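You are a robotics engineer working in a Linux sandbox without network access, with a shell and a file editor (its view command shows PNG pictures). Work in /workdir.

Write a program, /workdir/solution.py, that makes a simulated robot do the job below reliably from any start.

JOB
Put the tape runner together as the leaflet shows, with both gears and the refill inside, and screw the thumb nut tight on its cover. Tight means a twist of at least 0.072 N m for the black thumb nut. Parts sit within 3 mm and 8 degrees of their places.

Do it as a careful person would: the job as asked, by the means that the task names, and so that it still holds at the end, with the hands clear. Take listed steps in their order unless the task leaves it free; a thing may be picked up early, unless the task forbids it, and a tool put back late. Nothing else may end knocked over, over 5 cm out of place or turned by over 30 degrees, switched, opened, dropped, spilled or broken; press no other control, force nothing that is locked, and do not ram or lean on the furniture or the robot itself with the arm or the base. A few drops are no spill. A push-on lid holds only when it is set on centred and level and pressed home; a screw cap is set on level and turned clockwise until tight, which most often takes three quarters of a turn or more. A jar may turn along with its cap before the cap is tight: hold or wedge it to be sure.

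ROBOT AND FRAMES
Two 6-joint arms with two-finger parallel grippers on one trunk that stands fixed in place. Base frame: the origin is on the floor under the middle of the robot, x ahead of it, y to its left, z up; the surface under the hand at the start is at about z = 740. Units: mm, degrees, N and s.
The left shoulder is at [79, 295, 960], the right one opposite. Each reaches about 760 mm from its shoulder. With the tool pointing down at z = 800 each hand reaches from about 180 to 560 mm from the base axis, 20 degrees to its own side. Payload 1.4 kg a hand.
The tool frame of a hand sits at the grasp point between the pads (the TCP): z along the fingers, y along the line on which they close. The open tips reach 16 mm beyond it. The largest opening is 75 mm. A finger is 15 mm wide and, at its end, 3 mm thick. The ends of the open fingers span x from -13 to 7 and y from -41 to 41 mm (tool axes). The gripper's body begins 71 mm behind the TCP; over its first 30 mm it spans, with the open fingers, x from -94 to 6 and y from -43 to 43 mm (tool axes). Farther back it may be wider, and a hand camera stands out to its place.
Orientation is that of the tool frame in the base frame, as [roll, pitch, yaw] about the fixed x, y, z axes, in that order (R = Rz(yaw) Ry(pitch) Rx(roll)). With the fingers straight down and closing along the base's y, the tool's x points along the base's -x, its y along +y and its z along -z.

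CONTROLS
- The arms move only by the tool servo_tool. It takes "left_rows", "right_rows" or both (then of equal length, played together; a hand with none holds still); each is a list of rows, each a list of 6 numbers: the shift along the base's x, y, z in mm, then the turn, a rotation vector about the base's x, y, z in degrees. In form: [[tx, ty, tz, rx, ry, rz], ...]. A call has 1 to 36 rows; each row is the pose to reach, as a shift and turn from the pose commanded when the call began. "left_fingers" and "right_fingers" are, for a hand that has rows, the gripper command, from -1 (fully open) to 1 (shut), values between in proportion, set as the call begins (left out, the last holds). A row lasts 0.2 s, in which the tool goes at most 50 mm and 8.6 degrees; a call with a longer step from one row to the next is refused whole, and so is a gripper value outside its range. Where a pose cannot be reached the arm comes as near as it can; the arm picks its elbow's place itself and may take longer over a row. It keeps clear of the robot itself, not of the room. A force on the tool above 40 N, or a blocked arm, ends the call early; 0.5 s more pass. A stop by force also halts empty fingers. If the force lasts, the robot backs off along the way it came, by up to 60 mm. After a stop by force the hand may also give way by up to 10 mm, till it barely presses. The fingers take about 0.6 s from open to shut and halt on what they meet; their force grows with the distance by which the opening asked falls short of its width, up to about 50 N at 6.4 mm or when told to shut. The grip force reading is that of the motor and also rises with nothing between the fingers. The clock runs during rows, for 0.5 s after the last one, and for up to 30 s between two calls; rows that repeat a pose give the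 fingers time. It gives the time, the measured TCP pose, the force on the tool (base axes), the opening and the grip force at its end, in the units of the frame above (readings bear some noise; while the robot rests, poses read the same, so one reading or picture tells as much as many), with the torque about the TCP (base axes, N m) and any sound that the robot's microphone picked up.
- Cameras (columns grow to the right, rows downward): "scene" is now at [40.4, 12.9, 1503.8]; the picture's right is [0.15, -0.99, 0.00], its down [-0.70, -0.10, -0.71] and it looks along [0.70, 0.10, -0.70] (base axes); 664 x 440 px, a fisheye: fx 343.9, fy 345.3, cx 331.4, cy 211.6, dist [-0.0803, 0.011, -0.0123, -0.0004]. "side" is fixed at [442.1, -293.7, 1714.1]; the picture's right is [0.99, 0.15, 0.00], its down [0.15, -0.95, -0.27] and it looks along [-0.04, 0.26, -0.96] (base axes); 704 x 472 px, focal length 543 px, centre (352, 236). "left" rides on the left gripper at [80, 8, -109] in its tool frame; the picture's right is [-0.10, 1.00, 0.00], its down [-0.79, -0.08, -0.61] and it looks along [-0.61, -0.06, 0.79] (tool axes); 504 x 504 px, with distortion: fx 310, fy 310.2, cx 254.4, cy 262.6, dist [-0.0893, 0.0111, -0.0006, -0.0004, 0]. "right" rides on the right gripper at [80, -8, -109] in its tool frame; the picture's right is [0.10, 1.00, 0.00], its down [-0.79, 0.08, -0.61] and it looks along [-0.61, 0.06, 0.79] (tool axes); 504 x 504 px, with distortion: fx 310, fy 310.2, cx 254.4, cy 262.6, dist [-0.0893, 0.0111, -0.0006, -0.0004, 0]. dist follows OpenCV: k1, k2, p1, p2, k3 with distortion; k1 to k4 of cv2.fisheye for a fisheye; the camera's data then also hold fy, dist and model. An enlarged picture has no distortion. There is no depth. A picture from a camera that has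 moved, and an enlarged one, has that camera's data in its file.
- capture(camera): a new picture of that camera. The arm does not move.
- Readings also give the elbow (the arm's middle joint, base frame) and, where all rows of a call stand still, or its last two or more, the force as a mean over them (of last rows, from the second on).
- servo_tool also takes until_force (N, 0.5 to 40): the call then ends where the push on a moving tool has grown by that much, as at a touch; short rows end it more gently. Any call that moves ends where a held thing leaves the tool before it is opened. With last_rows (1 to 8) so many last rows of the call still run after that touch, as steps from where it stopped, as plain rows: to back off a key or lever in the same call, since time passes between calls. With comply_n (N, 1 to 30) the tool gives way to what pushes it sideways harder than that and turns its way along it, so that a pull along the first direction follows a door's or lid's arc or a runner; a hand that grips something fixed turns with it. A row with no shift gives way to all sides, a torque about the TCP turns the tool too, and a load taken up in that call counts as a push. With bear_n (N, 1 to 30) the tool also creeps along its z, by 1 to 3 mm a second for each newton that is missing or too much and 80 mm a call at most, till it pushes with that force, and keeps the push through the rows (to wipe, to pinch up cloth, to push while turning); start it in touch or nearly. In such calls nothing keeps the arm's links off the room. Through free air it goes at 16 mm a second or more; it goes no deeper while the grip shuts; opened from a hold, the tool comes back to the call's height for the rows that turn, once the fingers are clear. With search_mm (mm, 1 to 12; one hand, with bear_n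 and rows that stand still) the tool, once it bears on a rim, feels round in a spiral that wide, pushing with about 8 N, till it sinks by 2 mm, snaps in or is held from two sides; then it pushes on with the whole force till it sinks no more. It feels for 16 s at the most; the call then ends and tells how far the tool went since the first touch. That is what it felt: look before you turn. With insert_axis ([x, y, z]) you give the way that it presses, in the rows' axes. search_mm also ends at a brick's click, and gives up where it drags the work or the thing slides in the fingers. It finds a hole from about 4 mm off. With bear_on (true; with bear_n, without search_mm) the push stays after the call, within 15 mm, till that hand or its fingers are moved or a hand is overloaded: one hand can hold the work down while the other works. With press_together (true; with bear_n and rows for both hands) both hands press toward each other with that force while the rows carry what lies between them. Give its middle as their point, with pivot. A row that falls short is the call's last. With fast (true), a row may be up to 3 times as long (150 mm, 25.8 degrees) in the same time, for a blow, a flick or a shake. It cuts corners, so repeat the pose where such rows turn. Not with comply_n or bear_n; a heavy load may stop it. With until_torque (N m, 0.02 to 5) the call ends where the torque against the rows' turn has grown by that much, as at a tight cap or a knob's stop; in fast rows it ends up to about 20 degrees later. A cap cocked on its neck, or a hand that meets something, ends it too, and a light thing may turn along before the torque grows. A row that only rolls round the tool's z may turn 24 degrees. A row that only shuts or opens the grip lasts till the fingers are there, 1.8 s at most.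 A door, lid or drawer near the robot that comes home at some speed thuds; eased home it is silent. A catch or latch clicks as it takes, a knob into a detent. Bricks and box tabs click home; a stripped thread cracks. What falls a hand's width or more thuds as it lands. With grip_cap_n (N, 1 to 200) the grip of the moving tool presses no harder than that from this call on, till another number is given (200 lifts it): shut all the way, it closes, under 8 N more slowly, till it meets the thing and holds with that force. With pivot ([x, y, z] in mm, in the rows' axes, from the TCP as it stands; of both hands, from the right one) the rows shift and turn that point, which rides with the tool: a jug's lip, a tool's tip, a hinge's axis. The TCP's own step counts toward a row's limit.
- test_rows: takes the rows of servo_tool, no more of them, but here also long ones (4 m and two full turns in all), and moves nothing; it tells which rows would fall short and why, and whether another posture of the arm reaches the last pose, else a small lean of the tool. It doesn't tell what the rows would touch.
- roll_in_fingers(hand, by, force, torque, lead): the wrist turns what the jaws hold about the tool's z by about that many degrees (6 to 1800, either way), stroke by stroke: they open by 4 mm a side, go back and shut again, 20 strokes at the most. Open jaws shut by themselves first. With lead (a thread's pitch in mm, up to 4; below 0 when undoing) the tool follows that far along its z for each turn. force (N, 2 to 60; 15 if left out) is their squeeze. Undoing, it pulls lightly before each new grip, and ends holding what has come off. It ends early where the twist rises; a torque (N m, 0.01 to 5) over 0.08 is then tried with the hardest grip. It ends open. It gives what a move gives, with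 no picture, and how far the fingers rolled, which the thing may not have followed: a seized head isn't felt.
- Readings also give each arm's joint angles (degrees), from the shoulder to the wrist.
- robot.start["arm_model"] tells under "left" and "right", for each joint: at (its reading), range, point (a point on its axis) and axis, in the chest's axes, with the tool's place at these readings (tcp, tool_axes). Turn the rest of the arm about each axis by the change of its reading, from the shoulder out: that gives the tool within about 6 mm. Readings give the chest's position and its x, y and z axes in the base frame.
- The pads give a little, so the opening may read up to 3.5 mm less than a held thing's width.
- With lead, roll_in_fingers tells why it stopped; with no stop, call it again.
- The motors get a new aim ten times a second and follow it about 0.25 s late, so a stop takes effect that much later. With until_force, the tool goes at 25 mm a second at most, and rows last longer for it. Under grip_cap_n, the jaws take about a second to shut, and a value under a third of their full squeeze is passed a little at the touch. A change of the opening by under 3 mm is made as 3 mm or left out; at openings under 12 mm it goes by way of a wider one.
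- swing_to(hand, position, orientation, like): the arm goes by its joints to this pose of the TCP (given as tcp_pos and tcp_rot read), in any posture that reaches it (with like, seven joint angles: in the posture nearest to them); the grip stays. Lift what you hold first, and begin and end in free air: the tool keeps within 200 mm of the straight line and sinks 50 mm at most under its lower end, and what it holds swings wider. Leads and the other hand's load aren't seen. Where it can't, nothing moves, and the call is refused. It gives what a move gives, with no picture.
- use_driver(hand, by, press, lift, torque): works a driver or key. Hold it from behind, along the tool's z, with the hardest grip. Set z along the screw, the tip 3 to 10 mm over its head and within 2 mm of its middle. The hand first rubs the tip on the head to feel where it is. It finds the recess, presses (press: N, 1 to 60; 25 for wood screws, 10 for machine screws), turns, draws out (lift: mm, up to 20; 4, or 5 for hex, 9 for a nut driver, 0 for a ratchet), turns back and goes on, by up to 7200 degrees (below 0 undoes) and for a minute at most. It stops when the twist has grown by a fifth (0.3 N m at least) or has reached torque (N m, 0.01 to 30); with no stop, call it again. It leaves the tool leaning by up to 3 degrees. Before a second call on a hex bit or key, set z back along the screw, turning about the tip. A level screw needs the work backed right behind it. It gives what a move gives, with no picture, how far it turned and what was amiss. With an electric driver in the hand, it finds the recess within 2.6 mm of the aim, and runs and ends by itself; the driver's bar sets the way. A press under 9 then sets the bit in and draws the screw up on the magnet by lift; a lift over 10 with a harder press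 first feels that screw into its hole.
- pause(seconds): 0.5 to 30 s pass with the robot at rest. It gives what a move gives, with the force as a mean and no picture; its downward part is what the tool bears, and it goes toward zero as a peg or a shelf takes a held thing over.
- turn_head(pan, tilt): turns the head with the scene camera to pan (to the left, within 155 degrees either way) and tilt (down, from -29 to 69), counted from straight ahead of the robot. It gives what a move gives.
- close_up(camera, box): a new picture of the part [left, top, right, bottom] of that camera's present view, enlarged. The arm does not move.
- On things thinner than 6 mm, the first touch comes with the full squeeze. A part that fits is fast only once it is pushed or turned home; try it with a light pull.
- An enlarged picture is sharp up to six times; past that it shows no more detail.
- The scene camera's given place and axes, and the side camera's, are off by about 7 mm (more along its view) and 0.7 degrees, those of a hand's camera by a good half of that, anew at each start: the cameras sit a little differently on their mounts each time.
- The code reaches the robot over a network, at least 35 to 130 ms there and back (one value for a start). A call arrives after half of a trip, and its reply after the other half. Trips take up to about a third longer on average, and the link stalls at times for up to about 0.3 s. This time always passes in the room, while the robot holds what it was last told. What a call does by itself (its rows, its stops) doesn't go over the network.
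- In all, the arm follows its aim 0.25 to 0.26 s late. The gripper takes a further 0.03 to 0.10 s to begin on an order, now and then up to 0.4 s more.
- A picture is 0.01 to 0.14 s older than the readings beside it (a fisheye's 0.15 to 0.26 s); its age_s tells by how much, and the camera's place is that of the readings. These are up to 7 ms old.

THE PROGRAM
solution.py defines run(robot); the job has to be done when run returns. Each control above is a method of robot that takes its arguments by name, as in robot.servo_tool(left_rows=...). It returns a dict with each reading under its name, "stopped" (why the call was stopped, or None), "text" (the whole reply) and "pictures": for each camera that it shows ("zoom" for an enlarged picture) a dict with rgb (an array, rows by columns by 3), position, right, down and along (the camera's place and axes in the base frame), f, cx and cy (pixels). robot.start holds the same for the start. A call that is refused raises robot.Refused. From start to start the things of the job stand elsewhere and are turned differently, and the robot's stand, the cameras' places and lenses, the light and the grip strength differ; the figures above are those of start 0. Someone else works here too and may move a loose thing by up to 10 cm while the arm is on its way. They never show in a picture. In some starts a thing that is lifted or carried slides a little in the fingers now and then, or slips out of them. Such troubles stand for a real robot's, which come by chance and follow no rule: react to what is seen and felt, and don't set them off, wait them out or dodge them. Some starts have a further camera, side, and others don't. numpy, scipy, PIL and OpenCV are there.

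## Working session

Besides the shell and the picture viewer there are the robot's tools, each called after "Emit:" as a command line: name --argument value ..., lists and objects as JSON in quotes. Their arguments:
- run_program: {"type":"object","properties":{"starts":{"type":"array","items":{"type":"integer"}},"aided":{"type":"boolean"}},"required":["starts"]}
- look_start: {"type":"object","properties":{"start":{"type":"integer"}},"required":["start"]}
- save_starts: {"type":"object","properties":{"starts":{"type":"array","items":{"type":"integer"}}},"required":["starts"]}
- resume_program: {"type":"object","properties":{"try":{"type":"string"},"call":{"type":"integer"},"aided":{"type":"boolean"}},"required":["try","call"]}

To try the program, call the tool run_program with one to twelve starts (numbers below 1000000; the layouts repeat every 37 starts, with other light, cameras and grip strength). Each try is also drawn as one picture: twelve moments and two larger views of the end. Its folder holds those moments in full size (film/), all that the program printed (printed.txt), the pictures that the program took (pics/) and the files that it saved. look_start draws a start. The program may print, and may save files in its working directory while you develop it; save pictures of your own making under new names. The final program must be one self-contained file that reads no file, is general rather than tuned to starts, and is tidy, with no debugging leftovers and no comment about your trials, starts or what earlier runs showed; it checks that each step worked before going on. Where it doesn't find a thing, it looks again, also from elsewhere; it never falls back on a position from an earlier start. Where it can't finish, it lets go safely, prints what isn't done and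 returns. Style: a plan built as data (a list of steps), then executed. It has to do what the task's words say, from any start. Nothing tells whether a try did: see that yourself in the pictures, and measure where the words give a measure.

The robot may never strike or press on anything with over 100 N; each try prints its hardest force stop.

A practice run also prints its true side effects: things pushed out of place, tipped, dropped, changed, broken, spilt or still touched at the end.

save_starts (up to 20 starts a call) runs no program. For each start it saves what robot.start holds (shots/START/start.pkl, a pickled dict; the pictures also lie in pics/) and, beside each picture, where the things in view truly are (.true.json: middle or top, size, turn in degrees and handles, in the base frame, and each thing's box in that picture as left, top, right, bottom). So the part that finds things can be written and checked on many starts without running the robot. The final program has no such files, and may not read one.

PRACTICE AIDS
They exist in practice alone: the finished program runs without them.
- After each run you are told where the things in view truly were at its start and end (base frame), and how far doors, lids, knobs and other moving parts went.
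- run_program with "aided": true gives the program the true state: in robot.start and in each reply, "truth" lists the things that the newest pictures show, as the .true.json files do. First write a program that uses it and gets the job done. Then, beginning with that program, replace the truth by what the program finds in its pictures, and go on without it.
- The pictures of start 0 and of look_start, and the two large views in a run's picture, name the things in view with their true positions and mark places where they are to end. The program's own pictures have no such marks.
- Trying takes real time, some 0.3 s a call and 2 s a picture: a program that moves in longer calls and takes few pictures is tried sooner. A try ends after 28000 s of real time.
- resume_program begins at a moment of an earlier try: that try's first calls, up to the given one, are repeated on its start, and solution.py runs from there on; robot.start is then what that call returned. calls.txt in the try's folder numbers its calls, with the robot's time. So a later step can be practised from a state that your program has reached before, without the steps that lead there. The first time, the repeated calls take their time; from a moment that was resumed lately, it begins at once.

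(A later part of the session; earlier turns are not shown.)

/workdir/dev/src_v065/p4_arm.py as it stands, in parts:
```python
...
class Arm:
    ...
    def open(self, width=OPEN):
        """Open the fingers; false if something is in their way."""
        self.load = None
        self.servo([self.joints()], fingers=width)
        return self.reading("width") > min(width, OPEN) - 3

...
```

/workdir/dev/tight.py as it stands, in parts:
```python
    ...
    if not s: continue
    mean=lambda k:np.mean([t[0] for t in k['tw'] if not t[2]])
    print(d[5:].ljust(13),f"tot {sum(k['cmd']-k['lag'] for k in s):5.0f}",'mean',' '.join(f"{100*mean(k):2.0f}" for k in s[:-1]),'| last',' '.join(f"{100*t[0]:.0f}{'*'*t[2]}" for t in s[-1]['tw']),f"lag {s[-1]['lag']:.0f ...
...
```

```bash
cd /workdir; sed -i 's/^    mean=lambda/    mean=lambda/' dev/tight.py; python3 dev/tight.py 065 | awk '{printf "%s %s ", $1,$3; for(i=1;i<=NF;i++) if($i=="|") {for(j=i+1;j<=NF;j++) printf "%s ",$j}; print ""}'; grep -h "cal \(left\|right\)" runs/065*/dbg.txt | grep "n=7 " | awk '{printf $6"/"$7" "}' | sed 's/misfit\///g'; echo; for s in 300 301 304 305; do echo == $s; grep -B7 "TROUBLE the fingers missed the cover" runs/065_start$s/dbg.txt | grep "approach cover\|HOLD\|shut\|lower ->\|settle\|PINCH" | sed 's/| true mid-est/| T/; s/  */ /g' | cut -c1-130; done; grep -c "sweep_nose" runs/065*/dbg.txt | tr '\n' ' ' | sed 's/runs.065_start//g; s/.dbg.txt//g'; grep -h "BLOCKED" runs/065*/dbg.txt runs/061*/dbg.txt
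```

```text
065_start300 2075 last 4 28 lag 57 z 774 h 0.2 
065_start301 2068 last 29 lag 29 z 774 h 0.3 
065_start302 2065 last 31 lag 28 z 774 h -0.1 
065_start303 2064 last -1 24 lag 54 z 774 h 0.2 
065_start304 2076 last 16 32 lag 58 z 774 h 0.2 
065_start305 2069 last 1 31 lag 51 z 774 h 0.1 
065_start306 2108 last 7 19 lag 52 z 774 h 0.8 
065_start307 2070 last 29 lag 28 z 774 h 0.2 
065_start308 2062 last 30 lag 25 z 774 h 0.4 
065_start309 2064 last 39 lag 27 z 774 h 0.5 
065_start310 2069 last 24 lag 20 z 774 h 0.5 
065_start311 2137 last 4 31 lag 45 z 774 h 1.2 
0.53 0.82 0.39 0.64 0.55 0.44 0.48 0.53 0.53 0.48 0.53 0.58 0.54 0.68 0.45 0.85 0.51 0.61 0.55 0.84 0.58 0.78 0.53 0.66 
== 300
[292] lower -> True
[292] HOLD l-20/46
[293] shut 0.0
[322] lower -> True
[322] HOLD l-14/41
[323] shut 0.0
== 301
[320] lower -> True
[320] HOLD l-3/30
[321] shut 0.0
== 304
[231] approach cover q=0.96 [436. -46.8 749.9] yaw -4.1 tilt 0.2 | T [-4.8 5.8 -0.6] yaw -4.0 tilt 0
[233] settle [-0.4 0.7 -1.7 0.2 0.4 0.1]
[235] settle [-0.3 0.5 -1. 0.1 0.3 0. ]
[235] HOLD l-4/10
[236] shut 0.0
== 305
[323] approach cover q=1.00 [ 481.3 -291.8 750.4] yaw -175.8 tilt 0.4 | T [ 1.4 6.8 -1.4] yaw -176.0 tilt 0
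[325] settle [ 1.1 0.2 1.6 -0.2 -0.1 -0.1]
[327] settle [-0.5 0.5 1. -0.1 0.2 0. ]
[327] HOLD r4/0
[328] shut 0.0
300:0 301:0 302:1 303:0 304:0 305:1 306:0 307:0 308:0 309:0 310:0 311:0 
```

```bash
cd /workdir; python3 - <<'E'
import glob,re,itertools
for d in sorted(glob.glob('runs/04[7-9]*')+glob.glob('runs/059*')+glob.glob('runs/06[15]*')):
    try: L=open(d+'/dbg.txt').read().split('\n')
    except: continue
    aims=itertools.cycle((-1,-4,1.5));out=[]
    for i,l in enumerate(L):
        if 'PINCH' in l:
            seg=L[i:i+90];a=next(aims);p=next(x for x in seg if 'pick [' in x).split("'")[1]
            k=next((j for j,x in enumerate(seg) if '  shut' in x),None)
            if k is None: continue
            nd=[x for x in seg[:k] if 'nudge' in x];g=re.findall(r'-?\d+\.\d*',nd[-1].split('->')[1])[:3]
            ap=[x for x in L[i-4:i] if 'approach' in x and 'true' in x]
            out.append(f"{p[:3]} a{a} {seg[k-1].split()[-1]} n{len(nd)} gz{g[2]} w{seg[k].split()[-1]}"+('!' if any('TROUBLE' in x for x in seg[k:k+5]) else ''))
    if out: print(d[5:].ljust(13),' | '.join(out))
E
grep -B3 -A3 "TROUBLE the fingers missed the thumb" runs/065_start311/dbg.txt | sed 's/| true mid-est/| T/; s/  */ /g' | cut -c1-140;  grep -h -B3 "TROUBLE the fingers did not get" runs/065_start309/dbg.txt runs/061_start69/dbg.txt | grep "settle\|TROU"
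```

```text
047_start111  cov a-1 l23/35 n11 gz0.7 w22.9
047_start112  ref a-1 l-6/46 n9 gz-1.9 w13.0
047_start114  cov a-1 l-18/47 n11 gz0.7 w22.9! | cov a-4 l-20/45 n15 gz-0.6 w23.1
047_start116  cov a-1 l-2/30 n11 gz-0.6 w22.2
047_start129  ref a-1 l3/46 n7 gz-1.5 w12.9 | cov a-4 r42/44 n11 gz3.4 w22.4
047_start130  cov a-1 r11/34 n10 gz3.2 w0.0! | cov a-4 r10/35 n15 gz0.5 w22.8
047_start145  cov a-1 l-24/32 n17 gz-0.4 w0.0! | cov a-4 l-24/31 n9 gz1.1 w0.0! | cov a1.5 l-24/32 n14 gz0.7 w22.3
048_start145  cov a-1 r-0/35 n10 gz0.2 w22.3
049_start149  ref a-1 l-5/46 n12 gz-2. w13.2
049_start151  cov a-1 l-18/48 n12 gz-0.3 w23.0
049_start155  cov a-1 l-2/32 n11 gz1.1 w22.4! | cov a-4 l-4/33 n17 gz-1.7 w22.7
049_start158  cov a-1 r-4/35 n12 gz-0.1 w23.2
049_start166  ref a-1 l3/46 n16 gz-1.7 w13.3 | cov a-4 r17/41 n13 gz-1.2 w23.2
049_start167  cov a-1 r10/34 n12 gz0.2 w22.8
049_start173  ref a-1 l-1/35 n5 gz0.7 w10.5
049_start182  cov a-1 l-11/36 n17 gz-1.7 w22.3
061_start67   ref a-1 l-1/46 n7 gz-1.4 w13.3
061_start78   cov a-1 l-21/46 n14 gz-2. w0.0! | cov a-4 l-15/41 n14 gz1.2 w0.0! | cov a1.5 l-17/41 n15 gz0.1 w22.2
065_start300  cov a-1 l-20/46 n11 gz-2.1 w0.0! | cov a-4 l-14/41 n13 gz1.7 w0.0! | cov a1.5 l-15/41 n15 gz2.8 w22.3
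065_start301  cov a-1 l-3/30 n8 gz3.5 w0.0! | cov a-4 l-3/31 n18 gz-0.6 w22.6
065_start302  cov a-1 r17/33 n10 gz-1.1 w24.1
065_start303  cov a-1 l-2/32 n17 gz-0.5 w22.8
065_start306  cov a-1 r-5/34 n9 gz-0.9 w23.2
065_start311  ref a-1 l-3/46 n10 gz-1.9 w13.3
[524] HOLD l-2/20
[525] STOP stopped in row 1 (left hand): the held thing left the tool; the commanded pose is now the measured one
[526] shut 0.0
[526] TROUBLE the fingers missed the thumb nut
[526] recover [] t=857
[529] tighten ['thumb nut'] t=861
[529] run_down [] t=861
[95]   settle [-1.   0.  -0.7  0.2  0.1 -0.2]
[102]   settle [-1.7  1.2 -3.2  0.2  0.3 -0. ]
[102] TROUBLE the fingers did not get round the red gear
[216]   settle [-0.4 -0.6 -0.9  0.1  0.1 -0.2]
[223]   settle [-3.5 -0.2 -6.7 -0.1  0.7 -0. ]
[223] TROUBLE the fingers did not get round the refill
[322]   settle [-0.6  0.4 -0.3  0.2 -0.4  0.2]
[329]   settle [-1.1 -1.2 -3.5 -0.1  0.4  0.1]
[329] TROUBLE the fingers did not get round the cover
```

```bash
cd /workdir; ls; cat solution.py; wc -l src/*.py main.py; awk 'length>120 {print FILENAME": "FNR}' src/p*.py
```

```text
__pycache__
dev
kin0.py
main.py
mont.py
pics
runs
sheet.py
shots
solution.py
solution.py.bak
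src
start0
summ.py
v
import sys; sys.path.insert(0,'/workdir/dev')
from dbg import *
     2 src/ed.py
    83 src/p1_geometry.py
   170 src/p2_parts.py
   223 src/p3_vision.py
   287 src/p4_arm.py
    66 src/p5_calibration.py
   256 src/p6_bench.py
   134 src/p7_planning.py
   364 src/p8_job.py
    37 src/p9_run.py
  1620 main.py
  3242 total
src/p3_vision.py: 54
src/p4_arm.py: 239
src/p7_planning.py: 60
src/p7_planning.py: 69
src/p8_job.py: 242
src/p8_job.py: 268
```

```bash
cd /workdir; sed -n 1,420p main.py
```

```text
"""Put the tape runner together: red gear, blue gear, refill, cover, thumb nut.

The head camera finds the parts.  Each arm calibrates itself against the shell, so that
poses are kept in one level frame that is tied to the shell.  Hand cameras measure the
parts, lying or held, by fitting edge models.  Units are mm, degrees and N.
"""
import itertools
from dataclasses import dataclass, field, replace

import cv2
import numpy as np
from scipy.linalg import block_diag
from scipy.optimize import least_squares
from scipy.spatial.transform import Rotation


class Trouble(Exception):
    """An action did not work out, and the step has to be tried again."""


# ----------------------------------------------------------------------------- geometry

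def cos_sin(angle):
    return np.cos(np.radians(angle)), np.sin(np.radians(angle))


def rot_x(angle):
    c, s = cos_sin(angle)
    return np.array([[1, 0, 0], [0, c, -s], [0, s, c]])


def rot_y(angle):
    c, s = cos_sin(angle)
    return np.array([[c, 0, s], [0, 1, 0], [-s, 0, c]])


def rot_z(angle):
    c, s = cos_sin(angle)
    return np.array([[c, -s, 0], [s, c, 0], [0, 0, 1]])


def pose(rotation=np.eye(3), at=(0, 0, 0)):
    matrix = np.eye(4)
    matrix[:3, :3], matrix[:3, 3] = rotation, at
    return matrix


def invert(frame):
    return pose(frame[:3, :3].T, -frame[:3, :3].T @ frame[:3, 3])


def apply(frame, points):
    return np.asarray(points, float) @ frame[:3, :3].T + frame[:3, 3]


def moved(frame, shift=(0, 0, 0), turn=(0, 0, 0)):
    """The frame shifted, and turned about its own origin, in the outer axes."""
    return pose(Rotation.from_rotvec(turn, degrees=True).as_matrix() @ frame[:3, :3], frame[:3, 3] + shift)


def raised(frame, height):
    return pose(frame[:3, :3], frame[:3, 3] + [0, 0, height])


def levelled(frame, height=None):
    """The frame without its tilt, at its own height or the given one."""
    return pose(rot_z(bearing(frame[:, 0])), (*frame[:2, 3], frame[2, 3] if height is None else height))


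def difference(goal, frame):
    """Shift and rotation vector that take the frame to the goal."""
    turn = Rotation.from_matrix(goal[:3, :3] @ frame[:3, :3].T).as_rotvec(degrees=True)
    return np.r_[goal[:3, 3] - frame[:3, 3], turn]


def tilt_of(frame):
    return np.degrees(np.arccos(np.clip(frame[2, 2], -1, 1)))


def bearing(vector):
    return np.degrees(np.arctan2(vector[1], vector[0]))


# -------------------------------------------------------------------------------- parts

# An edge is known by the colour mix that is higher on its inner side; "any" has no sign.
MIXES = {"red": (1, -1, 0), "blue": (-1, 0, 1), "teal": (-1, .6, .4), "yellow": (0, 1, -1),
         "grey": (1, -.6, -.4), "white": (0, 0, 1), "black": (-.2, -.8, 0), "light": (.33, .34, .33),
         "dim": (-.33, -.34, -.33), "any": (.33, .34, .33)}
MIX_INDEX = {None: -1, **{name: index for index, name in enumerate(MIXES)}}
MIX_WEIGHTS = np.array(list(MIXES.values()), np.float32)
IS_HUE = np.abs(MIX_WEIGHTS.sum(1)) < .1


def arc(x, radius, count, start=0, end=360):
    """Points and outward normals of an arc about (x, 0)."""
    normals = np.column_stack(cos_sin(start + (end - start) * (np.arange(count) + .5) / count))
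    return np.c_[normals * radius + [x, 0], normals]


def teardrop(back, length, nose, count, reach=None):
    """Outline round two circles; with reach, it is open and its sides end at that share."""
    angle = np.degrees(np.arccos((back - nose) / length))
    pieces = [arc(0, back, 3 * count, angle, 360 - angle)]
    if reach is None:
        pieces.append(arc(length, nose, 2 * count, -angle, angle))
    share = (reach or 1) * (np.arange(2 * count)[:, None] + .5) / (2 * count)
    for normal in (np.array(cos_sin(angle)), np.array(cos_sin(-angle))):
        points = (1 - share) * back * normal + share * (nose * normal + [length, 0])
        pieces.append(np.c_[points, np.tile(normal, (2 * count, 1))])
    return np.vstack(pieces)


def bar(start, end, half_width, count):
    return np.array([[x, side * half_width, 0, side] for side in (1, -1) for x in np.linspace(start, end, count)])


def rim(outline, z, near, far, teeth=0):
    """Edge samples: point, normal, tangent, mix on the near and the far side, half a tooth pitch."""
    return np.array([[x, y, z, nx, ny, 0, -ny, nx, 0, MIX_INDEX[near], MIX_INDEX[far], teeth]
                     for x, y, nx, ny in outline])


@dataclass(eq=False)
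class Part:
    """The origin lies in the underside, on the main bore; x points to the nose."""
    name: str
    colour: str
    rims: list                # edges that are fixed to the part
    solids: list              # (x, radius, length, end radius, bottom, top)
    flanks: list = field(default_factory=list)  # (x, radius, bottom, top, mix) of upright cylinders
    round: bool = True
    gloss: float = 0          # sides that face the eye less than this mirror the board
    grip_width: float = 0
    grip_floor: float = 0     # the finger tips stay above this height on the part
    grip_force: float = 20
    grip_skews: tuple = (0,)  # turns of the fingers from square across an oblong part
    bore: float = 0           # radius of the bore by which an oblong part can be pinched
    seat: tuple = (0, 0, 0)   # its place on the shell
    guide: float = 0          # height over the seat at which it first meets a stud or hub
    spans: tuple = (0,)       # room that the hand wants there for turning it

    @property
    def radius(self):
        return self.solids[0][1]

    @property
    def height(self):
        return max(solid[5] for solid in self.solids)

    def shell_points(self):
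        """For each solid, points round its bottom and top."""
        for x, radius, length, end, bottom, top in self.solids:
            ring = np.vstack([arc(x, radius, 20), arc(x + length, end, 12)])[:, :2]
            yield np.vstack([np.c_[ring, np.full(len(ring), z)] for z in (bottom, top)])

    def points(self):
        return np.vstack(list(self.shell_points()))

    def middle(self):
        points = self.points()
        return (points.min(0) + points.max(0)) / 2

    def span(self):
        return np.ptp(self.points()[:, 0])

    def distance(self, points):
        """Signed distance of points, given in the part's frame, from its solids."""
        gaps = []
        for x, radius, length, end, bottom, top in self.solids:
            along, across = points[..., 0] - x, np.abs(points[..., 1])
            taper = (radius - end) / length if length else 0
            foot = np.clip(along - across * taper / np.sqrt(1 - taper ** 2), 0, length)
            sideways = np.hypot(along - foot, across) - (radius - taper * foot)
            gaps.append(np.maximum(sideways, np.maximum(bottom - points[..., 2], points[..., 2] - top)))
        return np.min(gaps, 0)

    def edges(self, eye):
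        """The edge samples that are in sight from the eye, and the mix of each."""
        rows = list(self.rims)
        for x, radius, bottom, top, mix in self.flanks:
            sight = eye[:2] - [x, 0]
            spread = np.degrees(np.arccos(min(1, radius / np.hypot(*sight))))
            for c, s in (cos_sin(bearing(sight) + spread), cos_sin(bearing(sight) - spread)):
                rows.append([[x + radius * c, radius * s, z, c, s, 0, 0, 0, 1, MIX_INDEX[mix], MIX_INDEX[mix], 0]
                             for z in np.linspace(bottom, top, 6)])
        rows = np.vstack(rows)
        rays = eye - rows[:, :3]
        rays /= np.linalg.norm(rays, axis=1, keepdims=True)
        facing = (rays * rows[:, 3:6]).sum(1)
        mixes = np.where(facing > self.gloss, rows[:, 9], rows[:, 10]).astype(int)
        probes = rays[:, None] * np.geomspace(1, 40, 28)[:, None]
        seen = (mixes >= 0) & (self.distance(rows[:, None, :3] + probes).min(1) > -.15)
        backed = (self.distance(rows[:, None, :3] - probes).min(1) < -.1) & ((facing < 0) | (facing > self.gloss))
        mixes[backed & (mixes == MIX_INDEX[self.colour])] = MIX_INDEX["any"]
        return rows[seen], mixes[seen]


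def gear(name, colour, radius, hub, bore, **details):
    rims = [rim(arc(0, radius - .05, 80), -.2, colour, None, 1), rim(arc(0, radius, 80), 2.85, None, colour, 1),
            rim(arc(0, bore, 40), 14, "dim", "dim"), rim(arc(0, hub, 30), 12.8, "any", "any"),
            rim(arc(0, hub - 1.2, 24), 14, "any", "any"), rim(arc(0, hub, 24), 2.9, "any", None)]
    solids = [(0, radius, 0, radius, 0, 2.9), (0, hub, 0, hub, 2, 12.8), (0, hub - 1.2, 0, hub - 1.2, 2, 14)]
    return Part(name, colour, rims, solids, [(0, hub, 4, 12, "any")], grip_width=2 * hub, grip_floor=7, **details)


SHELL = Part(
    "shell", "black",
    [rim(teardrop(26.9, 69.9, 12.9, 14), -.3, "black", None), rim(teardrop(26.9, 69.9, 12.9, 14), 2.15, None, "black"),
     rim(teardrop(24.37, 69.9, 10.5, 12, .85), 6.87, "any", "black"),
     rim(teardrop(23.02, 69.9, 9.14, 12, .85), 6.87, "any", "any"),
     rim(arc(31, 2.2, 20), 14.85, "light", "light"), rim(arc(0, 3, 24), 19.2, "light", None)],
    [(0, 26.9, 69.9, 12.9, 0, 2.15), (0, 24.37, 62, 12, 2, 6.87), (0, 3, 0, 3, 2, 19.2), (0, 2.5, 0, 2.5, 19, 27),
     (31, 2.2, 0, 2.2, 2, 14.85)],
    [(0, 2.55, 21.7, 24.6, "light"), (0, 3, 8.7, 17.2, "any"), (31, 2.2, 7.7, 12.7, "any")], round=False)
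RED_GEAR = gear("red gear", "red", 19.66, 7.03, 3.52, seat=(0, 0, 2.2), guide=25)
BLUE_GEAR = gear("blue gear", "blue", 12.64, 6.03, 2.73, seat=(31, 0, 2.2), guide=13)
REFILL = Part(
    "refill", "yellow",
    [rim(arc(0, 18.46, 70), 10, "any", "yellow"), rim(arc(0, 18.46, 40, 85, 300), 1.5, "yellow", None),
     rim(arc(0, 9.8, 44), 10, "white", "white"), rim(arc(0, 7.58, 36), 10, "dim", "dim"),
     rim(arc(31.1, 10.9, 44), 10, "any", "yellow"), rim(arc(31.1, 8.79, 40), 10, "white", "white"),
     rim(arc(31.1, 6.58, 32), 10, "dim", "dim"), rim(arc(86.33, 3.63, 24), 9.84, "black", "black"),
     rim(bar(46, 79, 2.12, 14), 10, "any", "white")],
    [(0, 18.46, 0, 18.46, 0, 10), (31.1, 10.9, 0, 10.9, 0, 10), (44, 3.6, 42.3, 3.6, 0, 9.8)],
    round=False, grip_width=36.9, grip_floor=5.4, grip_skews=(0, 10, -10, 25, 40), bore=7.58,
    seat=(0, 0, 5.2), guide=11)
COVER = Part(
    "cover", "teal",
    [rim(teardrop(26.85, 69.9, 12.73, 18), 17.6, "any", "teal"), rim(arc(69.9, 12.73, 30, -78, 78), 15.6, "teal", None),
     rim(teardrop(26.9, 69.9, 12.93, 18, .78), 0, "teal", None), rim(arc(0, 3.58, 30), 17.6, "any", "any")],
    [(0, 26.85, 69.9, 12.73, 15.6, 17.6), (0, 26.85, 44, 17.9, 0, 17.6)],
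    round=False, gloss=.35, grip_width=53.7, grip_floor=7, grip_skews=(0, 8, -8, 25, -25), bore=3.58,
    seat=(0, 0, 2.2), guide=9.5)
NUT = Part(
    "thumb nut", "black",
    [rim(arc(0, 11, 70), 9.1, None, "black", .7), rim(arc(0, 11, 70), .7, "black", None, .7),
     rim(arc(0, 2.85, 24), 8.9, "dim", "dim"), rim(arc(0, 3.37, 24), 9.55, "any", "any"),
     rim(arc(0, 6.8, 30), 9.95, "any", "any"), rim(arc(0, 6.15, 30), 9.55, "any", "any")],
    [(0, 11, 0, 11, .7, 8.9), (0, 7, 0, 7, 0, 8.9)], [(0, 11, 1, 8.5, "black")],
    grip_width=22, grip_floor=2.5, grip_force=24, seat=(0, 0, 23.5), guide=3.5, spans=(180, 150, 120, 90, 60))
NUT_ON_COVER = replace(NUT, rims=[NUT.rims[0], rim(arc(0, 11, 70), .7, "grey", None, .7), NUT.rims[2]],
                       flanks=[(0, 11, 1, 8.5, "grey")])
COVER_TOP = COVER.seat[2] + COVER.height
NOSE = Part("cover's nose", "teal", [], [], round=False, grip_width=36, grip_floor=-7, grip_skews=(0, 10, -10),
            seat=(54, 0, COVER_TOP))
ON_THREAD, ON_STUD = 5.8, 9  # up to these heights over the cover, the nut is on the thread, or still on the stud

BOARD_TOP, BOARD_THICKNESS = 749, 9
BOARD_MIDDLE, BOARD_HALF = np.array([24, -35]), np.array([250, 130])  # from the shell in its cradle
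LEAFLET_FOOT = 150                                                     # along the shell's y


# ------------------------------------------------------------------------------- vision

def camera_pose(data):
    return pose(np.column_stack([data["right"], data["down"], data["along"]]), data["position"])


def raw_pixels(lens, camera, points):
    """Where points show in a camera's plain, distorted picture."""
    seen = apply(invert(camera), points)
    plane = seen[:, :2] / np.maximum(seen[:, 2:], 1)
    radius = np.linalg.norm(plane, axis=1, keepdims=True) + 1e-9
    k = lens.get("dist", (0, 0, 0, 0))
    if lens.get("model") == "fisheye":
        angle = np.arctan(radius)
        plane *= angle / radius * (1 + sum(k[i] * angle ** (2 * i + 2) for i in range(4)))
    else:
        plane *= 1 + k[0] * radius ** 2 + k[1] * radius ** 4
    return plane * [lens["f"], lens.get("fy", lens["f"])] + [lens["cx"], lens["cy"]]


def box_round(lens, camera, points):
    """A square box inside the plain picture that holds the points."""
    pixels, size = raw_pixels(lens, camera, points), np.array(lens["rgb"].shape[1::-1])
    side = int(np.clip(np.ptp(pixels, axis=0).max(), size[0] / 6, size.min()))
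    corner = np.clip((pixels.min(0) + pixels.max(0) - side) / 2, 0, size - side).astype(int)
    return [int(value) for value in (*corner, *(corner + side))]


def logarithm(colours):
    """Colours on a scale where differences between channels do not depend on the light."""
    return 100 * np.log(colours + 12)


class Picture:
    """An enlarged picture, with its camera's pose and a mask of what is hidden."""

    def __init__(self, data, camera):
        self.camera, self.f, self.centre = camera, data["f"], np.array([data["cx"], data["cy"]])
        self.plain = cv2.GaussianBlur(data["rgb"].astype(np.float32), (0, 0), .8)
        self.size = np.array(self.plain.shape[1::-1])
        self.hidden = np.zeros(self.plain.shape[:2], np.uint8)

    def project(self, points):
        seen = apply(invert(self.camera), points)
        return seen[..., :2] / np.maximum(seen[..., 2:], 1) * self.f + self.centre

    def sample(self, grid):
        return cv2.remap(self.plain, grid.astype(np.float32), None, cv2.INTER_LINEAR, borderMode=cv2.BORDER_REPLICATE)

    def map(self, cells):
        """The logarithms of the colours at these points, and which of them are in view."""
        pixels = self.project(cells)
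        at = np.clip(pixels, 0, self.size - 1).astype(int)
        return logarithm(self.sample(pixels)), (np.abs(pixels - at).max(-1) < 1) & (self.hidden[at[..., 1], at[..., 0]] == 0)

    def hide(self, hulls, margin=1.2):
        """Leave out of all fits what lies behind these convex point sets."""
        for points in hulls:
            outline = cv2.convexHull(np.clip(self.project(points), -2e4, 2e4).astype(np.int32))
            depth = apply(invert(self.camera), points)[:, 2].max()
            cv2.fillConvexPoly(self.hidden, outline, 1)
            cv2.polylines(self.hidden, [outline], True, 1, max(1, int(2 * margin * self.f / depth)))
        return self


class Outline:
    """The visible edge samples of a part at some pose, as they lie in a picture."""

    def __init__(self, part, picture, place, faint=True):
        rows, mixes = part.edges(apply(invert(place), picture.camera[:3, 3]))
        pixels = picture.project(apply(place, rows[:, :3]))
        keep = ((pixels > 4) & (pixels < picture.size - 5)).all(1) & (faint | (mixes != MIX_INDEX["any"]))
        keep[keep] = picture.hidden[pixels[keep, 1].astype(int), pixels[keep, 0].astype(int)] == 0
        rows, self.mixes, self.pixels = rows[keep], mixes[keep], pixels[keep]
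        self.picture, self.points, self.share = picture, rows[:, :3], keep.mean()
        outward, along = (100 * (picture.project(apply(place, self.points + .01 * rows[:, k:k + 3])) - self.pixels)
                          for k in (3, 6))
        scale = np.linalg.norm(along, axis=1, keepdims=True)
        self.tangents = along / scale
        self.normals = self.tangents[:, ::-1] * [1, -1]
        self.normals *= np.sign((outward * self.normals).sum(1, keepdims=True))
        self.teeth = rows[:, 11:] * scale

    def match(self, reach, by_hue=False):
        """For each sample, how far along its normal the picture's edge lies, and how clear it is."""
        step = max(1, reach / 14)
        count = int(np.ceil(reach / step)) + 2
        offsets = np.arange(-count, count + 1) * step
        spread = self.tangents * np.where(self.teeth > 0, self.teeth, 2)
        grid = (self.pixels[:, None, None] + self.normals[:, None, None] * offsets[:, None, None]
                + spread[:, None, None] * np.linspace(-1, 1, 9)[:, None]).reshape(len(spread), -1, 2)
        colours = self.picture.sample(grid)
        if by_hue:
            colours = np.where(IS_HUE[self.mixes, None, None], logarithm(colours), colours)
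        values = np.einsum("ijk,ik->ij", colours, MIX_WEIGHTS[self.mixes]).reshape(len(spread), -1, 9)
        values = np.where(self.teeth > 0, values.max(2), values.mean(2))
        drop = values[:, :-2] - values[:, 2:]
        drop = np.where(self.mixes[:, None] == MIX_INDEX["any"], np.abs(drop), drop)
        before, here, after, offsets = drop[:, :-2], drop[:, 1:-1], drop[:, 2:], offsets[2:-2]
        peaks = np.where((here >= before) & (here >= after), here, 0)
        best = np.arange(len(spread)), np.argmax(peaks * np.exp(-.5 * (offsets / (.8 * reach)) ** 2), 1)
        bend = np.minimum(before[best] - 2 * here[best] + after[best], -1e-6)
        fine = np.clip(.5 * (before[best] - after[best]) / bend, -.6, .6)
        return offsets[best[1]] + fine * step, np.clip((peaks[best] - 3) / 12, 0, 1)


def align(part, picture, place, reach, turns=(0,)):
    """Shift the part across the view, and turn it, to where its colours agree best."""
    soft = cv2.GaussianBlur(picture.plain, (0, 0), 2)
    mixed = np.where(IS_HUE, logarithm(soft) @ MIX_WEIGHTS.T, soft @ MIX_WEIGHTS.T)
    depth = apply(invert(picture.camera), place[:3, 3])[2]
    steps = np.arange(-int(reach * picture.f / depth / 4), int(reach * picture.f / depth / 4) + 1) * 4
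    shifts = np.stack(np.meshgrid(steps, steps), -1).reshape(-1, 1, 2)
    best_score, best = -np.inf, place
    for turn in turns:
        turned = place @ pose(rot_z(turn))
        outline = Outline(part, picture, turned, faint=False)
        if len(outline.pixels) < 20:
            continue
        some = slice(None, None, max(1, len(outline.pixels) // 80))
        sides = []
        for side in (-4, 4):
            at = np.clip((outline.pixels + side * outline.normals)[some].astype(int) + shifts, 0, picture.size - 1)
            sides.append(mixed[at[..., 1], at[..., 0], outline.mixes[some]])
        scores = np.clip(sides[0] - sides[1], -25, 40).mean(1)
        if scores.max() > best_score:
            shift = picture.camera[:3, :2] @ shifts[scores.argmax(), 0] * depth / picture.f
            best_score, best = scores.max(), moved(turned, shift)
    return best


def trust(shift, turn, axes=np.eye(3)):
    """Weights of a prior pose that is unsure by this much along and about the given axes."""
    return block_diag(*(axes / np.square(spread) @ axes.T for spread in (shift, turn)))


def refine(part, picture, place, prior, stiffness, reaches=(20, 14, 10, 6, 6, 4, 3, 3)):
    """Fit the part's pose to the picture's edges; returns it with the share of edges that were met."""
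    for reach in reaches:
        outline = Outline(part, picture, place, faint=reach < 5)
        if len(outline.pixels) < 20:
            return prior, 0
        offsets, clarity = outline.match(reach, by_hue=reach >= 5)
        found = outline.pixels + outline.normals * offsets[:, None]
        worth = np.where(outline.mixes == MIX_INDEX["any"], .25, 1)
        for narrowing in (1, .7, .5, .4, .35):
            points = apply(place, outline.points)
            seen = apply(invert(picture.camera), points)
            slope = np.c_[outline.normals, -(outline.normals * seen[:, :2]).sum(1) / seen[:, 2]]
            slope = (slope * picture.f / seen[:, 2:]) @ picture.camera[:3, :3].T
            jacobian = np.c_[slope, np.radians(np.cross(points - place[:3, 3], slope))]
            misses = ((found - picture.project(points)) * outline.normals).sum(1)
            weights = worth * clarity / (1 + (misses / (reach * narrowing + .3)) ** 2) ** 2 / (reach + 1) ** 2
            step = np.linalg.solve(jacobian.T @ (jacobian * weights[:, None]) + stiffness,
                                   jacobian.T @ (weights * misses) + stiffness @ difference(prior, place))
            place = moved(place, step[:3], step[3:])
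    return place, float(np.average(clarity * (np.abs(misses) < 1.5), weights=worth))


def best_of(fits):
    return max(fits, key=lambda fit: fit[1], default=(None, 0))


def better(likely, unlikely):
    return unlikely if unlikely[1] > likely[1] + .18 else likely
```

```bash
cd /workdir; sed -n 420,830p main.py
```

```text
def fit_near(part, picture, prior, stiffness):
    """The best fit of a part that is expected within a few millimetres of the prior."""
    fits = [refine(part, picture, prior, prior, stiffness, (14, 10, 6, 6, 4, 3, 3))]
    for shift in [(0, 0)] + list(arc(0, 1.6, 6)[:, :2]):
        if best_of(fits)[1] < .88:
            fits.append(refine(part, picture, moved(prior, (*shift, 0)), prior, stiffness, (6, 5, 4, 3, 3)))
    return best_of(fits)


def search(part, picture, guesses, reach, stiffness, turns=(0,)):
    """The best fit that grows from any of the guessed poses."""
    fits = []
    for guess in guesses:
        start = align(part, picture, guess, reach, turns)
        fits.append(refine(part, picture, start, pose(start[:3, :3], guess[:3, 3]), stiffness))
    return best_of(fits)


def standing_out(logs, colour):
    """A map that is high where the picture has a part's colour."""
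    r, g, b = np.moveaxis(logs, -1, 0)
    return {"red": r - np.maximum(g, b), "blue": b - np.maximum(r, g), "teal": np.minimum(g, b) - r,
            "yellow": 2 * np.minimum(r, g) - r - b, "black": -np.maximum(np.maximum(r, g), b)}[colour]


def blobs(top_view, part, allowed, count):
    """Cells of a top view, 1 mm each, where a patch of the part's colour and size lies."""
    reach = int(part.radius * 1.3 + 10)
    radii = np.hypot(*np.mgrid[-reach:reach + 1, -reach:reach + 1])
    inner, outer = radii < .85 * part.radius, (radii > 1.3 * part.radius + 2) & (radii <= reach)
    kernel = (inner / inner.sum() - outer / outer.sum()).astype(np.float32)
    colour = standing_out(top_view, part.colour)
    score = np.where(allowed, cv2.filter2D(np.maximum(colour, np.median(colour)), -1, kernel), 0)
    cells, least = [], max(8, .4 * score.max())
    while len(cells) < count and score.max() > least:
        row, column = np.unravel_index(score.argmax(), score.shape)
        cells.append((row, column))
        cv2.circle(score, (int(column), int(row)), int(2.2 * part.radius), 0, -1)
    return cells


def finger_tip(picture, expected):
    """The pixel at the top of the dark finger whose flank passes the expected points."""
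    grey = picture.plain.mean(2)
    on_finger = np.clip(picture.project(expected), 0, picture.size - 1).astype(int)
    shade = grey[on_finger[:, 1], on_finger[:, 0]]
    dark, backdrop = shade.min(), np.median(grey[:len(grey) // 6])
    if backdrop < 1.5 * dark:
        return None
    _, labels = cv2.connectedComponents((grey < dark + .45 * (backdrop - dark)).astype(np.uint8))
    column, row = on_finger[shade.argmin()]
    rows, columns = np.nonzero(labels == labels[row, column])
    top = rows <= rows.min() + .2 * picture.f / 140
    return np.array([columns[top].mean(), rows.min() - .5]) if rows.min() > 2 else None


# --------------------------------------------------------------------------------- arms

DOWN = np.diag([-1., 1., -1.])
TOOL_OFFSET = np.array([44, 0, 166.3])
UPPER_ARM, FOREARM, WRIST = 264, np.array([245, 0, 60]), np.array([0, 0, -74])
LOWEST, HIGHEST = np.array([-100, -60, 24, -85, 20, -116]), np.array([100, 100, 142, 85, 160, 116])
PARKED = np.array([-43, 7, 115, 58, 90, 0])
PLAY = np.array([.125, .03, 0, .03, .06, 0])  # by how much each link trails its motor
OPEN = 75
REST = 4  # still rows after which the arm has stopped creeping
GRIPPER_BODY = np.array(list(itertools.product((-94, -44, 6), (-43, 0, 43), (-71, -130))))
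CAMERA_BODY = np.array(list(itertools.product((60, 100), (-30, 0, 30), (-92, -128))))


def forward(side, q):
    """Tool pose at the six joint angles; side is 1 for the left arm and -1 for the right."""
    swing, pitch = rot_z(-side * q[0]), rot_y(q[1] + q[2] + q[3] - 180)
    wrist = [20, 0, 0] + rot_y(q[1]) @ [0, 0, UPPER_ARM] + rot_y(q[1] + q[2] - 90) @ FOREARM + pitch @ WRIST
    rotation = swing @ pitch @ rot_x(side * (q[4] - 90)) @ rot_z(side * q[5]) @ DOWN
    return pose(rotation, [60, 300 * side, 960] + swing @ wrist + rotation @ TOOL_OFFSET)


def inverse(side, goal):
    """Joint angles for a tool pose, or None beyond the arm's length."""
    wrist = goal[:3, 3] - goal[:3, :3] @ TOOL_OFFSET - [60, 300 * side, 960]
    swing = bearing(wrist)
    local = rot_z(-swing) @ goal[:3, :3] @ DOWN
    roll, pitch = np.degrees(np.arcsin(np.clip(-local[1, 2], -1, 1))), bearing(local[[2, 0], 2])
    out, _, up = [np.hypot(*wrist[:2]) - 20, 0, wrist[2]] - rot_y(pitch) @ WRIST
    forearm = np.linalg.norm(FOREARM)
    cosine = (out ** 2 + up ** 2 - UPPER_ARM ** 2 - forearm ** 2) / (2 * UPPER_ARM * forearm)
    if abs(cosine) > 1:
        return None
    bend = np.arccos(cosine)
    shoulder = bearing([up, out]) - bearing([UPPER_ARM + forearm * cosine, forearm * np.sin(bend)])
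    elbow = np.degrees(bend) + bearing(FOREARM[::2])
    return np.array([-side * swing, shoulder, elbow, pitch + 180 - shoulder - elbow, 90 + side * roll,
                     side * bearing(local[1, [1, 0]])])


def finger_hulls(width):
    """Convex pieces of both fingers, in the tool's frame."""
    sections = ((16, -4.5, 7, 3), (-2, -19.5, 7, 5.5), (-40, -50, 7, 24))  # z, x from, x to, thickness
    return [np.array([[x, side * (width / 2 + y), z] for z, back, front, thickness in pair
                      for x in (back, front) for y in (0, thickness)])
            for side in (1, -1) for pair in (sections[:2], sections[1:])]


def hand_points(width):
    """Corners of the fingers, the gripper's body and the camera, in the tool's frame."""
    return np.vstack(finger_hulls(width) + [GRIPPER_BODY, CAMERA_BODY])


class Link:
    """The robot's controls, with the newest readings."""

    def __init__(self, robot):
        self.robot, self.readings = robot, robot.start

    def call(self, control, **arguments):
        try:
            reply = getattr(self.robot, control)(**arguments)
        except self.robot.Refused as refusal:
            raise Trouble(f"{control} was refused: {refusal}") from refusal
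        if "left_tcp_pos" in reply:
            self.readings = reply
        return reply

    def close_up(self, camera, box):
        return self.call("close_up", camera=camera, box=box)["pictures"]["zoom"]


class Arm:
    """One arm.  Its poses are true ones: the readings, corrected by the calibration."""

    def __init__(self, link, name):
        self.link, self.name, self.side = link, name, 1 if name == "left" else -1
        self.lens = link.readings["pictures"][name]
        self.drawn_mount = invert(self.read_pose()) @ camera_pose(self.lens)
        self.adopt(np.zeros(18))
        self.slack = np.zeros(6)
        self.parked = False
        self.load = None  # (part, its pose in the tool's frame) while something is held
        self.gripped = 0  # the opening at which the fingers last shut

    def adopt(self, errors):
        """Take on joint zero errors and the errors of the camera's mount and of the base."""
        self.zero = errors[:6]
        self.mount = moved(self.drawn_mount, errors[6:9], errors[9:12])
        shoulder = pose(at=(60, 300 * self.side, 960))
        self.base = moved(shoulder, errors[12:15], errors[15:18]) @ invert(shoulder)

    def reading(self, name):
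        return np.array(self.link.readings[f"{self.name}_{name}"])

    def read_pose(self):
        return pose(Rotation.from_euler("xyz", self.reading("tcp_rot"), degrees=True).as_matrix(),
                    self.reading("tcp_pos"))

    def joints(self):
        q = inverse(self.side, self.read_pose())
        return (self.reading("joint angles")[[0, 1, 3, 4, 5, 6]] if q is None else q) + self.slack

    def tool(self, q=None):
        return self.base @ forward(self.side, (self.joints() if q is None else q) + self.zero)

    def solve(self, goal):
        q = inverse(self.side, invert(self.base) @ goal)
        if q is None or (q - self.zero < LOWEST).any() or (q - self.zero > HIGHEST).any():
            return None
        return q - self.zero

    def reach(self, goal):
        q = self.solve(goal)
        if q is None:
            raise Trouble(f"a pose is beyond the {self.name} arm's reach")
        return q

    def strain(self, goal):
        """How near a pose takes the joints to their ends, or the hand to the chest; infinite if too near."""
        q = self.solve(goal)
        if q is None:
            return np.inf
        ahead = min(apply(invert(self.base) @ goal, self.mount[:3, 3])[0] - 159,
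                    apply(forward(self.side, q), GRIPPER_BODY)[:, 0].min() - 172)
        margin = np.r_[np.minimum(q - LOWEST, HIGHEST - q) / [1, 1, 1.3, 1, 1, .8], ahead]
        cost = np.maximum(0, 2 - margin / 10) ** 2 + np.maximum(0, 4 - margin / 2.5) ** 2
        return np.inf if margin.min() < 1.5 else cost.sum()

    def azimuth(self, point):
        return bearing(np.array(point[:2]) - [60, 300 * self.side])

    def rows(self, path, start=None):
        start = forward(self.side, self.joints() if start is None else start)
        return [difference(forward(self.side, q), start).tolist() for q in path]

    def servo(self, path, start=None, fingers=None, **options):
        """Shift the command as from the start to these joint angles, keeping track of the joints' play."""
        if fingers is not None:
            options[f"{self.name}_fingers"] = float(1 - 2 * min(fingers, OPEN) / OPEN)
        links = self.joints()
        reply = self.link.call("servo_tool", **{f"{self.name}_rows": self.rows(path, start)}, **options)
        motors = self.joints() - self.slack
        for q in path:
            links = np.where(np.abs(q - motors) > 1.2, q, links)
        self.slack = np.clip(links - motors, -PLAY, PLAY)
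        if self.load and reply["stopped"]:
            self.link.call("pause", seconds=1.5)
        if self.load and self.reading("width") < self.gripped / 2:
            part, self.load = self.load[0], None
            raise Trouble(f"the {part.name} slipped out of the fingers")
        return reply

    def follow(self, waypoints, step=30):
        """Go through joint waypoints in rows of limited length."""
        path, q = [], self.joints()
        for waypoint in waypoints:
            gap = difference(forward(self.side, waypoint), forward(self.side, q))
            count = int(max(np.linalg.norm(gap[:3]) / step, np.linalg.norm(gap[3:]) / 7,
                            np.abs(waypoint - q).max() / 9)) + 1
            path += list(np.linspace(q, waypoint, count + 1)[1:])
            q = waypoint
        for first in range(0, len(path), 18):
            reply = self.servo(path[first:first + 18] + path[-1:] * REST * (first + 18 >= len(path)))
            if reply["stopped"]:
                raise Trouble(f"the {self.name} arm was stopped: {reply['stopped']}")
        if np.linalg.norm(difference(self.tool(q), self.tool())[:3]) > 35:
            raise Trouble(f"the {self.name} arm fell short")

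    def route(self, goal, start, level=False):
        """Waypoints that take the TCP straight to the goal; if level, nothing dips on the way."""
        end, first = self.reach(goal), self.tool(start)
        points = hand_points(self.reading("width"))
        if self.load:
            points = np.vstack([points, apply(self.load[1], self.load[0].points())])
        floor = min(apply(frame, points)[:, 2].min() for frame in (first, goal))
        waypoints = []
        for share in np.linspace(0, 1, 2 + int(max(np.abs(end - start).max() / 6.5,
                                                   np.linalg.norm(goal[:3, 3] - first[:3, 3]) / 28)))[1:]:
            blend = start + share * (end - start)
            frame = pose(self.tool(blend)[:3, :3], first[:3, 3] + share * (goal[:3, 3] - first[:3, 3]))
            q = self.solve(raised(frame, level * max(0, floor - apply(frame, points)[:, 2].min())))
            waypoints.append(blend if q is None else q)
        return waypoints

    def gate(self, q):
        """The drawn-in posture from which the arm comes out of, or goes back to, its parking place."""
        return np.r_[np.clip(q[0], PARKED[0], 15), PARKED[1:]]

    def way_to(self, goal):
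        if not self.parked or self.solve(goal) is None:
            return self.route(goal, self.joints(), level=True)
        gate = self.gate(self.solve(goal))
        return [gate] + self.route(goal, gate, level=True)

    def can_take(self, *goals):
        """Whether the robot agrees that the arm gets to these poses, clear of its own body."""
        path = self.way_to(goals[0])
        for goal in goals[1:]:
            path += self.route(goal, path[-1])
        path = path[::-(1 + len(path) // 34)][::-1]
        return "fall short" not in self.link.call("test_rows", **{f"{self.name}_rows": self.rows(path)})["text"]

    def travel(self, goal):
        path, self.parked = self.way_to(goal), False
        self.follow(path)

    def slide(self, goal, step=10):
        self.follow(self.route(goal, self.joints()), step)

    def rise(self, height):
        """Go straight up till the fingers and their load are at least this high over the board."""
        points = apply(self.load[1], self.load[0].points()) if self.load else hand_points(OPEN)
        for _ in range(3):
            missing = BOARD_TOP + height - apply(self.tool(), points)[:, 2].min()
            if missing > 1:
                lifts = [moved(self.tool(), rot_z(self.azimuth(self.tool()[:3, 3])) @ [-back, 0, missing + 5])
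                         for back in (0, 3, 8, 20, 40)]
                self.slide(next((lift for lift in lifts if self.solve(lift) is not None), lifts[0]), 15)

    def park(self):
        if not self.parked:
            self.rise(45)
            gate = self.gate(self.joints())
            self.follow(self.route(self.tool(gate), self.joints(), level=True) + [PARKED], 40)
            self.parked = True

    def nudge(self, step, rows=1):
        """One small move of the command: a shift and a rotation vector."""
        q = inverse(self.side, invert(self.base) @ moved(self.tool(), step[:3], step[3:]))
        if q is None:
            raise Trouble(f"the {self.name} arm is at the end of its reach")
        return self.servo(list(np.linspace(self.joints(), q - self.zero, rows + 1)[1:]))

    def settle(self, goal, sideways=.8, upright=1.2, tries=6, sink=np.inf):
        """Work off what the joints' friction leaves between the tool and the goal, unless it sinks too far."""
        for _ in range(tries):
            gap = difference(goal, self.tool())
            if gap[2] > sink or np.hypot(*gap[:2]) < sideways and abs(gap[2]) < upright and np.linalg.norm(gap[3:]) < .9:
                break
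            self.nudge(np.clip(.85 * gap, -5, 5))
        return difference(goal, self.tool())

    def open(self, width=OPEN):
        """Open the fingers; false if something is in their way."""
        self.load = None
        self.servo([self.joints()], fingers=width)
        return self.reading("width") > min(width, OPEN) - 3

    def shut(self, force):
        """Shut the fingers, a second time if the part shifts between them and stops them; returns their opening."""
        for _ in range(2):
            if not self.servo([self.joints()] * 2, fingers=0, grip_cap_n=force)["stopped"]:
                self.gripped = self.reading("width")
                return self.gripped
        raise Trouble("the fingers caught on something as they shut")

    def picture(self, points, margin=0):
        """An enlarged picture of these points and a margin round them, with the fingers masked."""
        camera = self.tool() @ self.mount
        points = np.vstack([points + camera[:3, :2] @ [margin * k, margin * k] for k in (1, -1)])
        data = self.link.close_up(self.name, box_round(self.lens, camera, points))
        fingers = [apply(self.tool(), hull) for hull in finger_hulls(self.reading("width"))]
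        return Picture(data, self.tool() @ self.mount).hide(fingers)

    def viewpoints(self, target, spin=0, roll=0, lean=5, clearance=45):
        """Tool poses, the best first, from which the camera has the target in front of the fingers."""
        options = []
        for more, height in itertools.product((0, 10, 20, 30, -15), (0, 30, 70)):
            rotation = rot_z(self.azimuth(target)) @ rot_y(-lean - more) @ rot_x(roll) @ rot_z(spin) @ DOWN
            z = BOARD_TOP + clearance + height - (hand_points(OPEN) @ rotation[2]).min()
            offset = rotation @ self.mount[:3, 3]
            for row in (-.3, 0):
                ray = rotation @ self.mount[:3, :3] @ [0, row, 1]
                if ray[2] < -.42:
                    frame = pose(rotation, target + ray * (z + offset[2] - target[2]) / ray[2] - offset)
                    options.append((self.strain(frame) + abs(more) / 12 + height / 30 + 2 * row, len(options), frame))
        return [frame for cost, _, frame in sorted(options) if np.isfinite(cost)]

    def go_to_see(self, target, **manner):
        for frame in self.viewpoints(target, **manner)[:4]:
            if self.can_take(frame):
                self.travel(frame)
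                return True
        return False


# -------------------------------------------------------------------------- calibration

CALIBRATION_VIEWS = (dict(lean=10, clearance=70), dict(spin=-85, clearance=55), dict(spin=-45, lean=20, roll=18),
                     dict(lean=32), dict(spin=45, lean=20, roll=-18), dict(spin=85), dict(lean=12))
SPARE_VIEWS = (dict(spin=-25, lean=25), dict(spin=25, lean=25), dict(spin=-60, lean=10, clearance=70),
               dict(spin=60, lean=10, clearance=70))
ERROR_SPREAD = np.array([.5, 1, 1, 4, 3, 3] + [5] * 3 + [.4] * 3 + [20] * 3 + [.6, .6, 3])


def tip_point(side):
    return np.array([7, side * (OPEN / 2 + 2), 16])


def solve_errors(arm, shell, sightings, tips):
    """Give the arm the errors that best explain its sightings of the shell and of its finger tips."""
    middle = pose(at=(20, 0, 10))

    def misses(errors):
        arm.adopt(errors)
        parts = [errors / ERROR_SPREAD]
        for q, seen in sightings:
            parts.append(difference(arm.tool(q) @ arm.mount @ seen @ middle, shell @ middle) / np.repeat([.6, .25], 3))
        for point, ray in tips:
            seen = apply(invert(arm.mount), point)
            parts.append((seen[:2] - ray * seen[2]) / .15)
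        return np.concatenate(parts)

    result = least_squares(misses, np.zeros(18), loss="soft_l1", x_scale=ERROR_SPREAD)
    return np.sqrt(np.mean(misses(result.x)[18:] ** 2))


def sight_tips(arm, rays):
    """Add to the rays, in the camera's frame, along which the open fingers' tips have been seen."""
    for side, seen in rays.items():
        point = tip_point(side)
        picture = arm.picture(apply(arm.tool(), [point]), 22)
        flank = [point + [-4, across, -down] for across in np.arange(-6, 7, 1.5) for down in (8, 12)]
        pixel = finger_tip(picture, apply(arm.tool(), flank))
        if pixel is not None and np.linalg.norm(pixel - picture.project(apply(arm.tool(), point))) < picture.f / 25:
            seen.append((pixel - picture.centre) / picture.f)


def calibrate(arm, shell):
    """Look at the shell from several sides and work out the arm's and the camera's errors."""
    sightings, rays, tips, misfit = [], {1: [], -1: []}, [], np.inf
    arm.open()
    for index, manner in enumerate(CALIBRATION_VIEWS + SPARE_VIEWS):
        if index >= len(CALIBRATION_VIEWS) and len(sightings) >= 6 and len(tips) == 2 and misfit < 1.5:
            break
        if not arm.go_to_see(apply(shell, SHELL.middle()), **manner):
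            continue
        reach = 50 if not sightings else 25 if len(sightings) < 3 else 12
        picture = arm.picture(apply(shell, SHELL.points()), reach)
        guesses = [moved(shell, picture.camera[:3, 2] * depth) for depth in (0, -reach / 3, reach / 3)]
        place, quality = search(SHELL, picture, guesses, reach, trust(40, 10), (-6, -3, 0, 3, 6))
        if quality < .5:
            continue
        sightings.append((arm.joints(), invert(picture.camera) @ place))
        if len(sightings) >= 3:
            sight_tips(arm, rays)
            tips = [(tip_point(side), np.median(seen, 0)) for side, seen in rays.items() if len(seen) >= 3]
        misfit = solve_errors(arm, shell, sightings, tips)
    if len(sightings) < 4 or misfit > 3:
        raise Trouble(f"the {arm.name} arm could not be calibrated")


# ---------------------------------------------------------------------------- the bench
```

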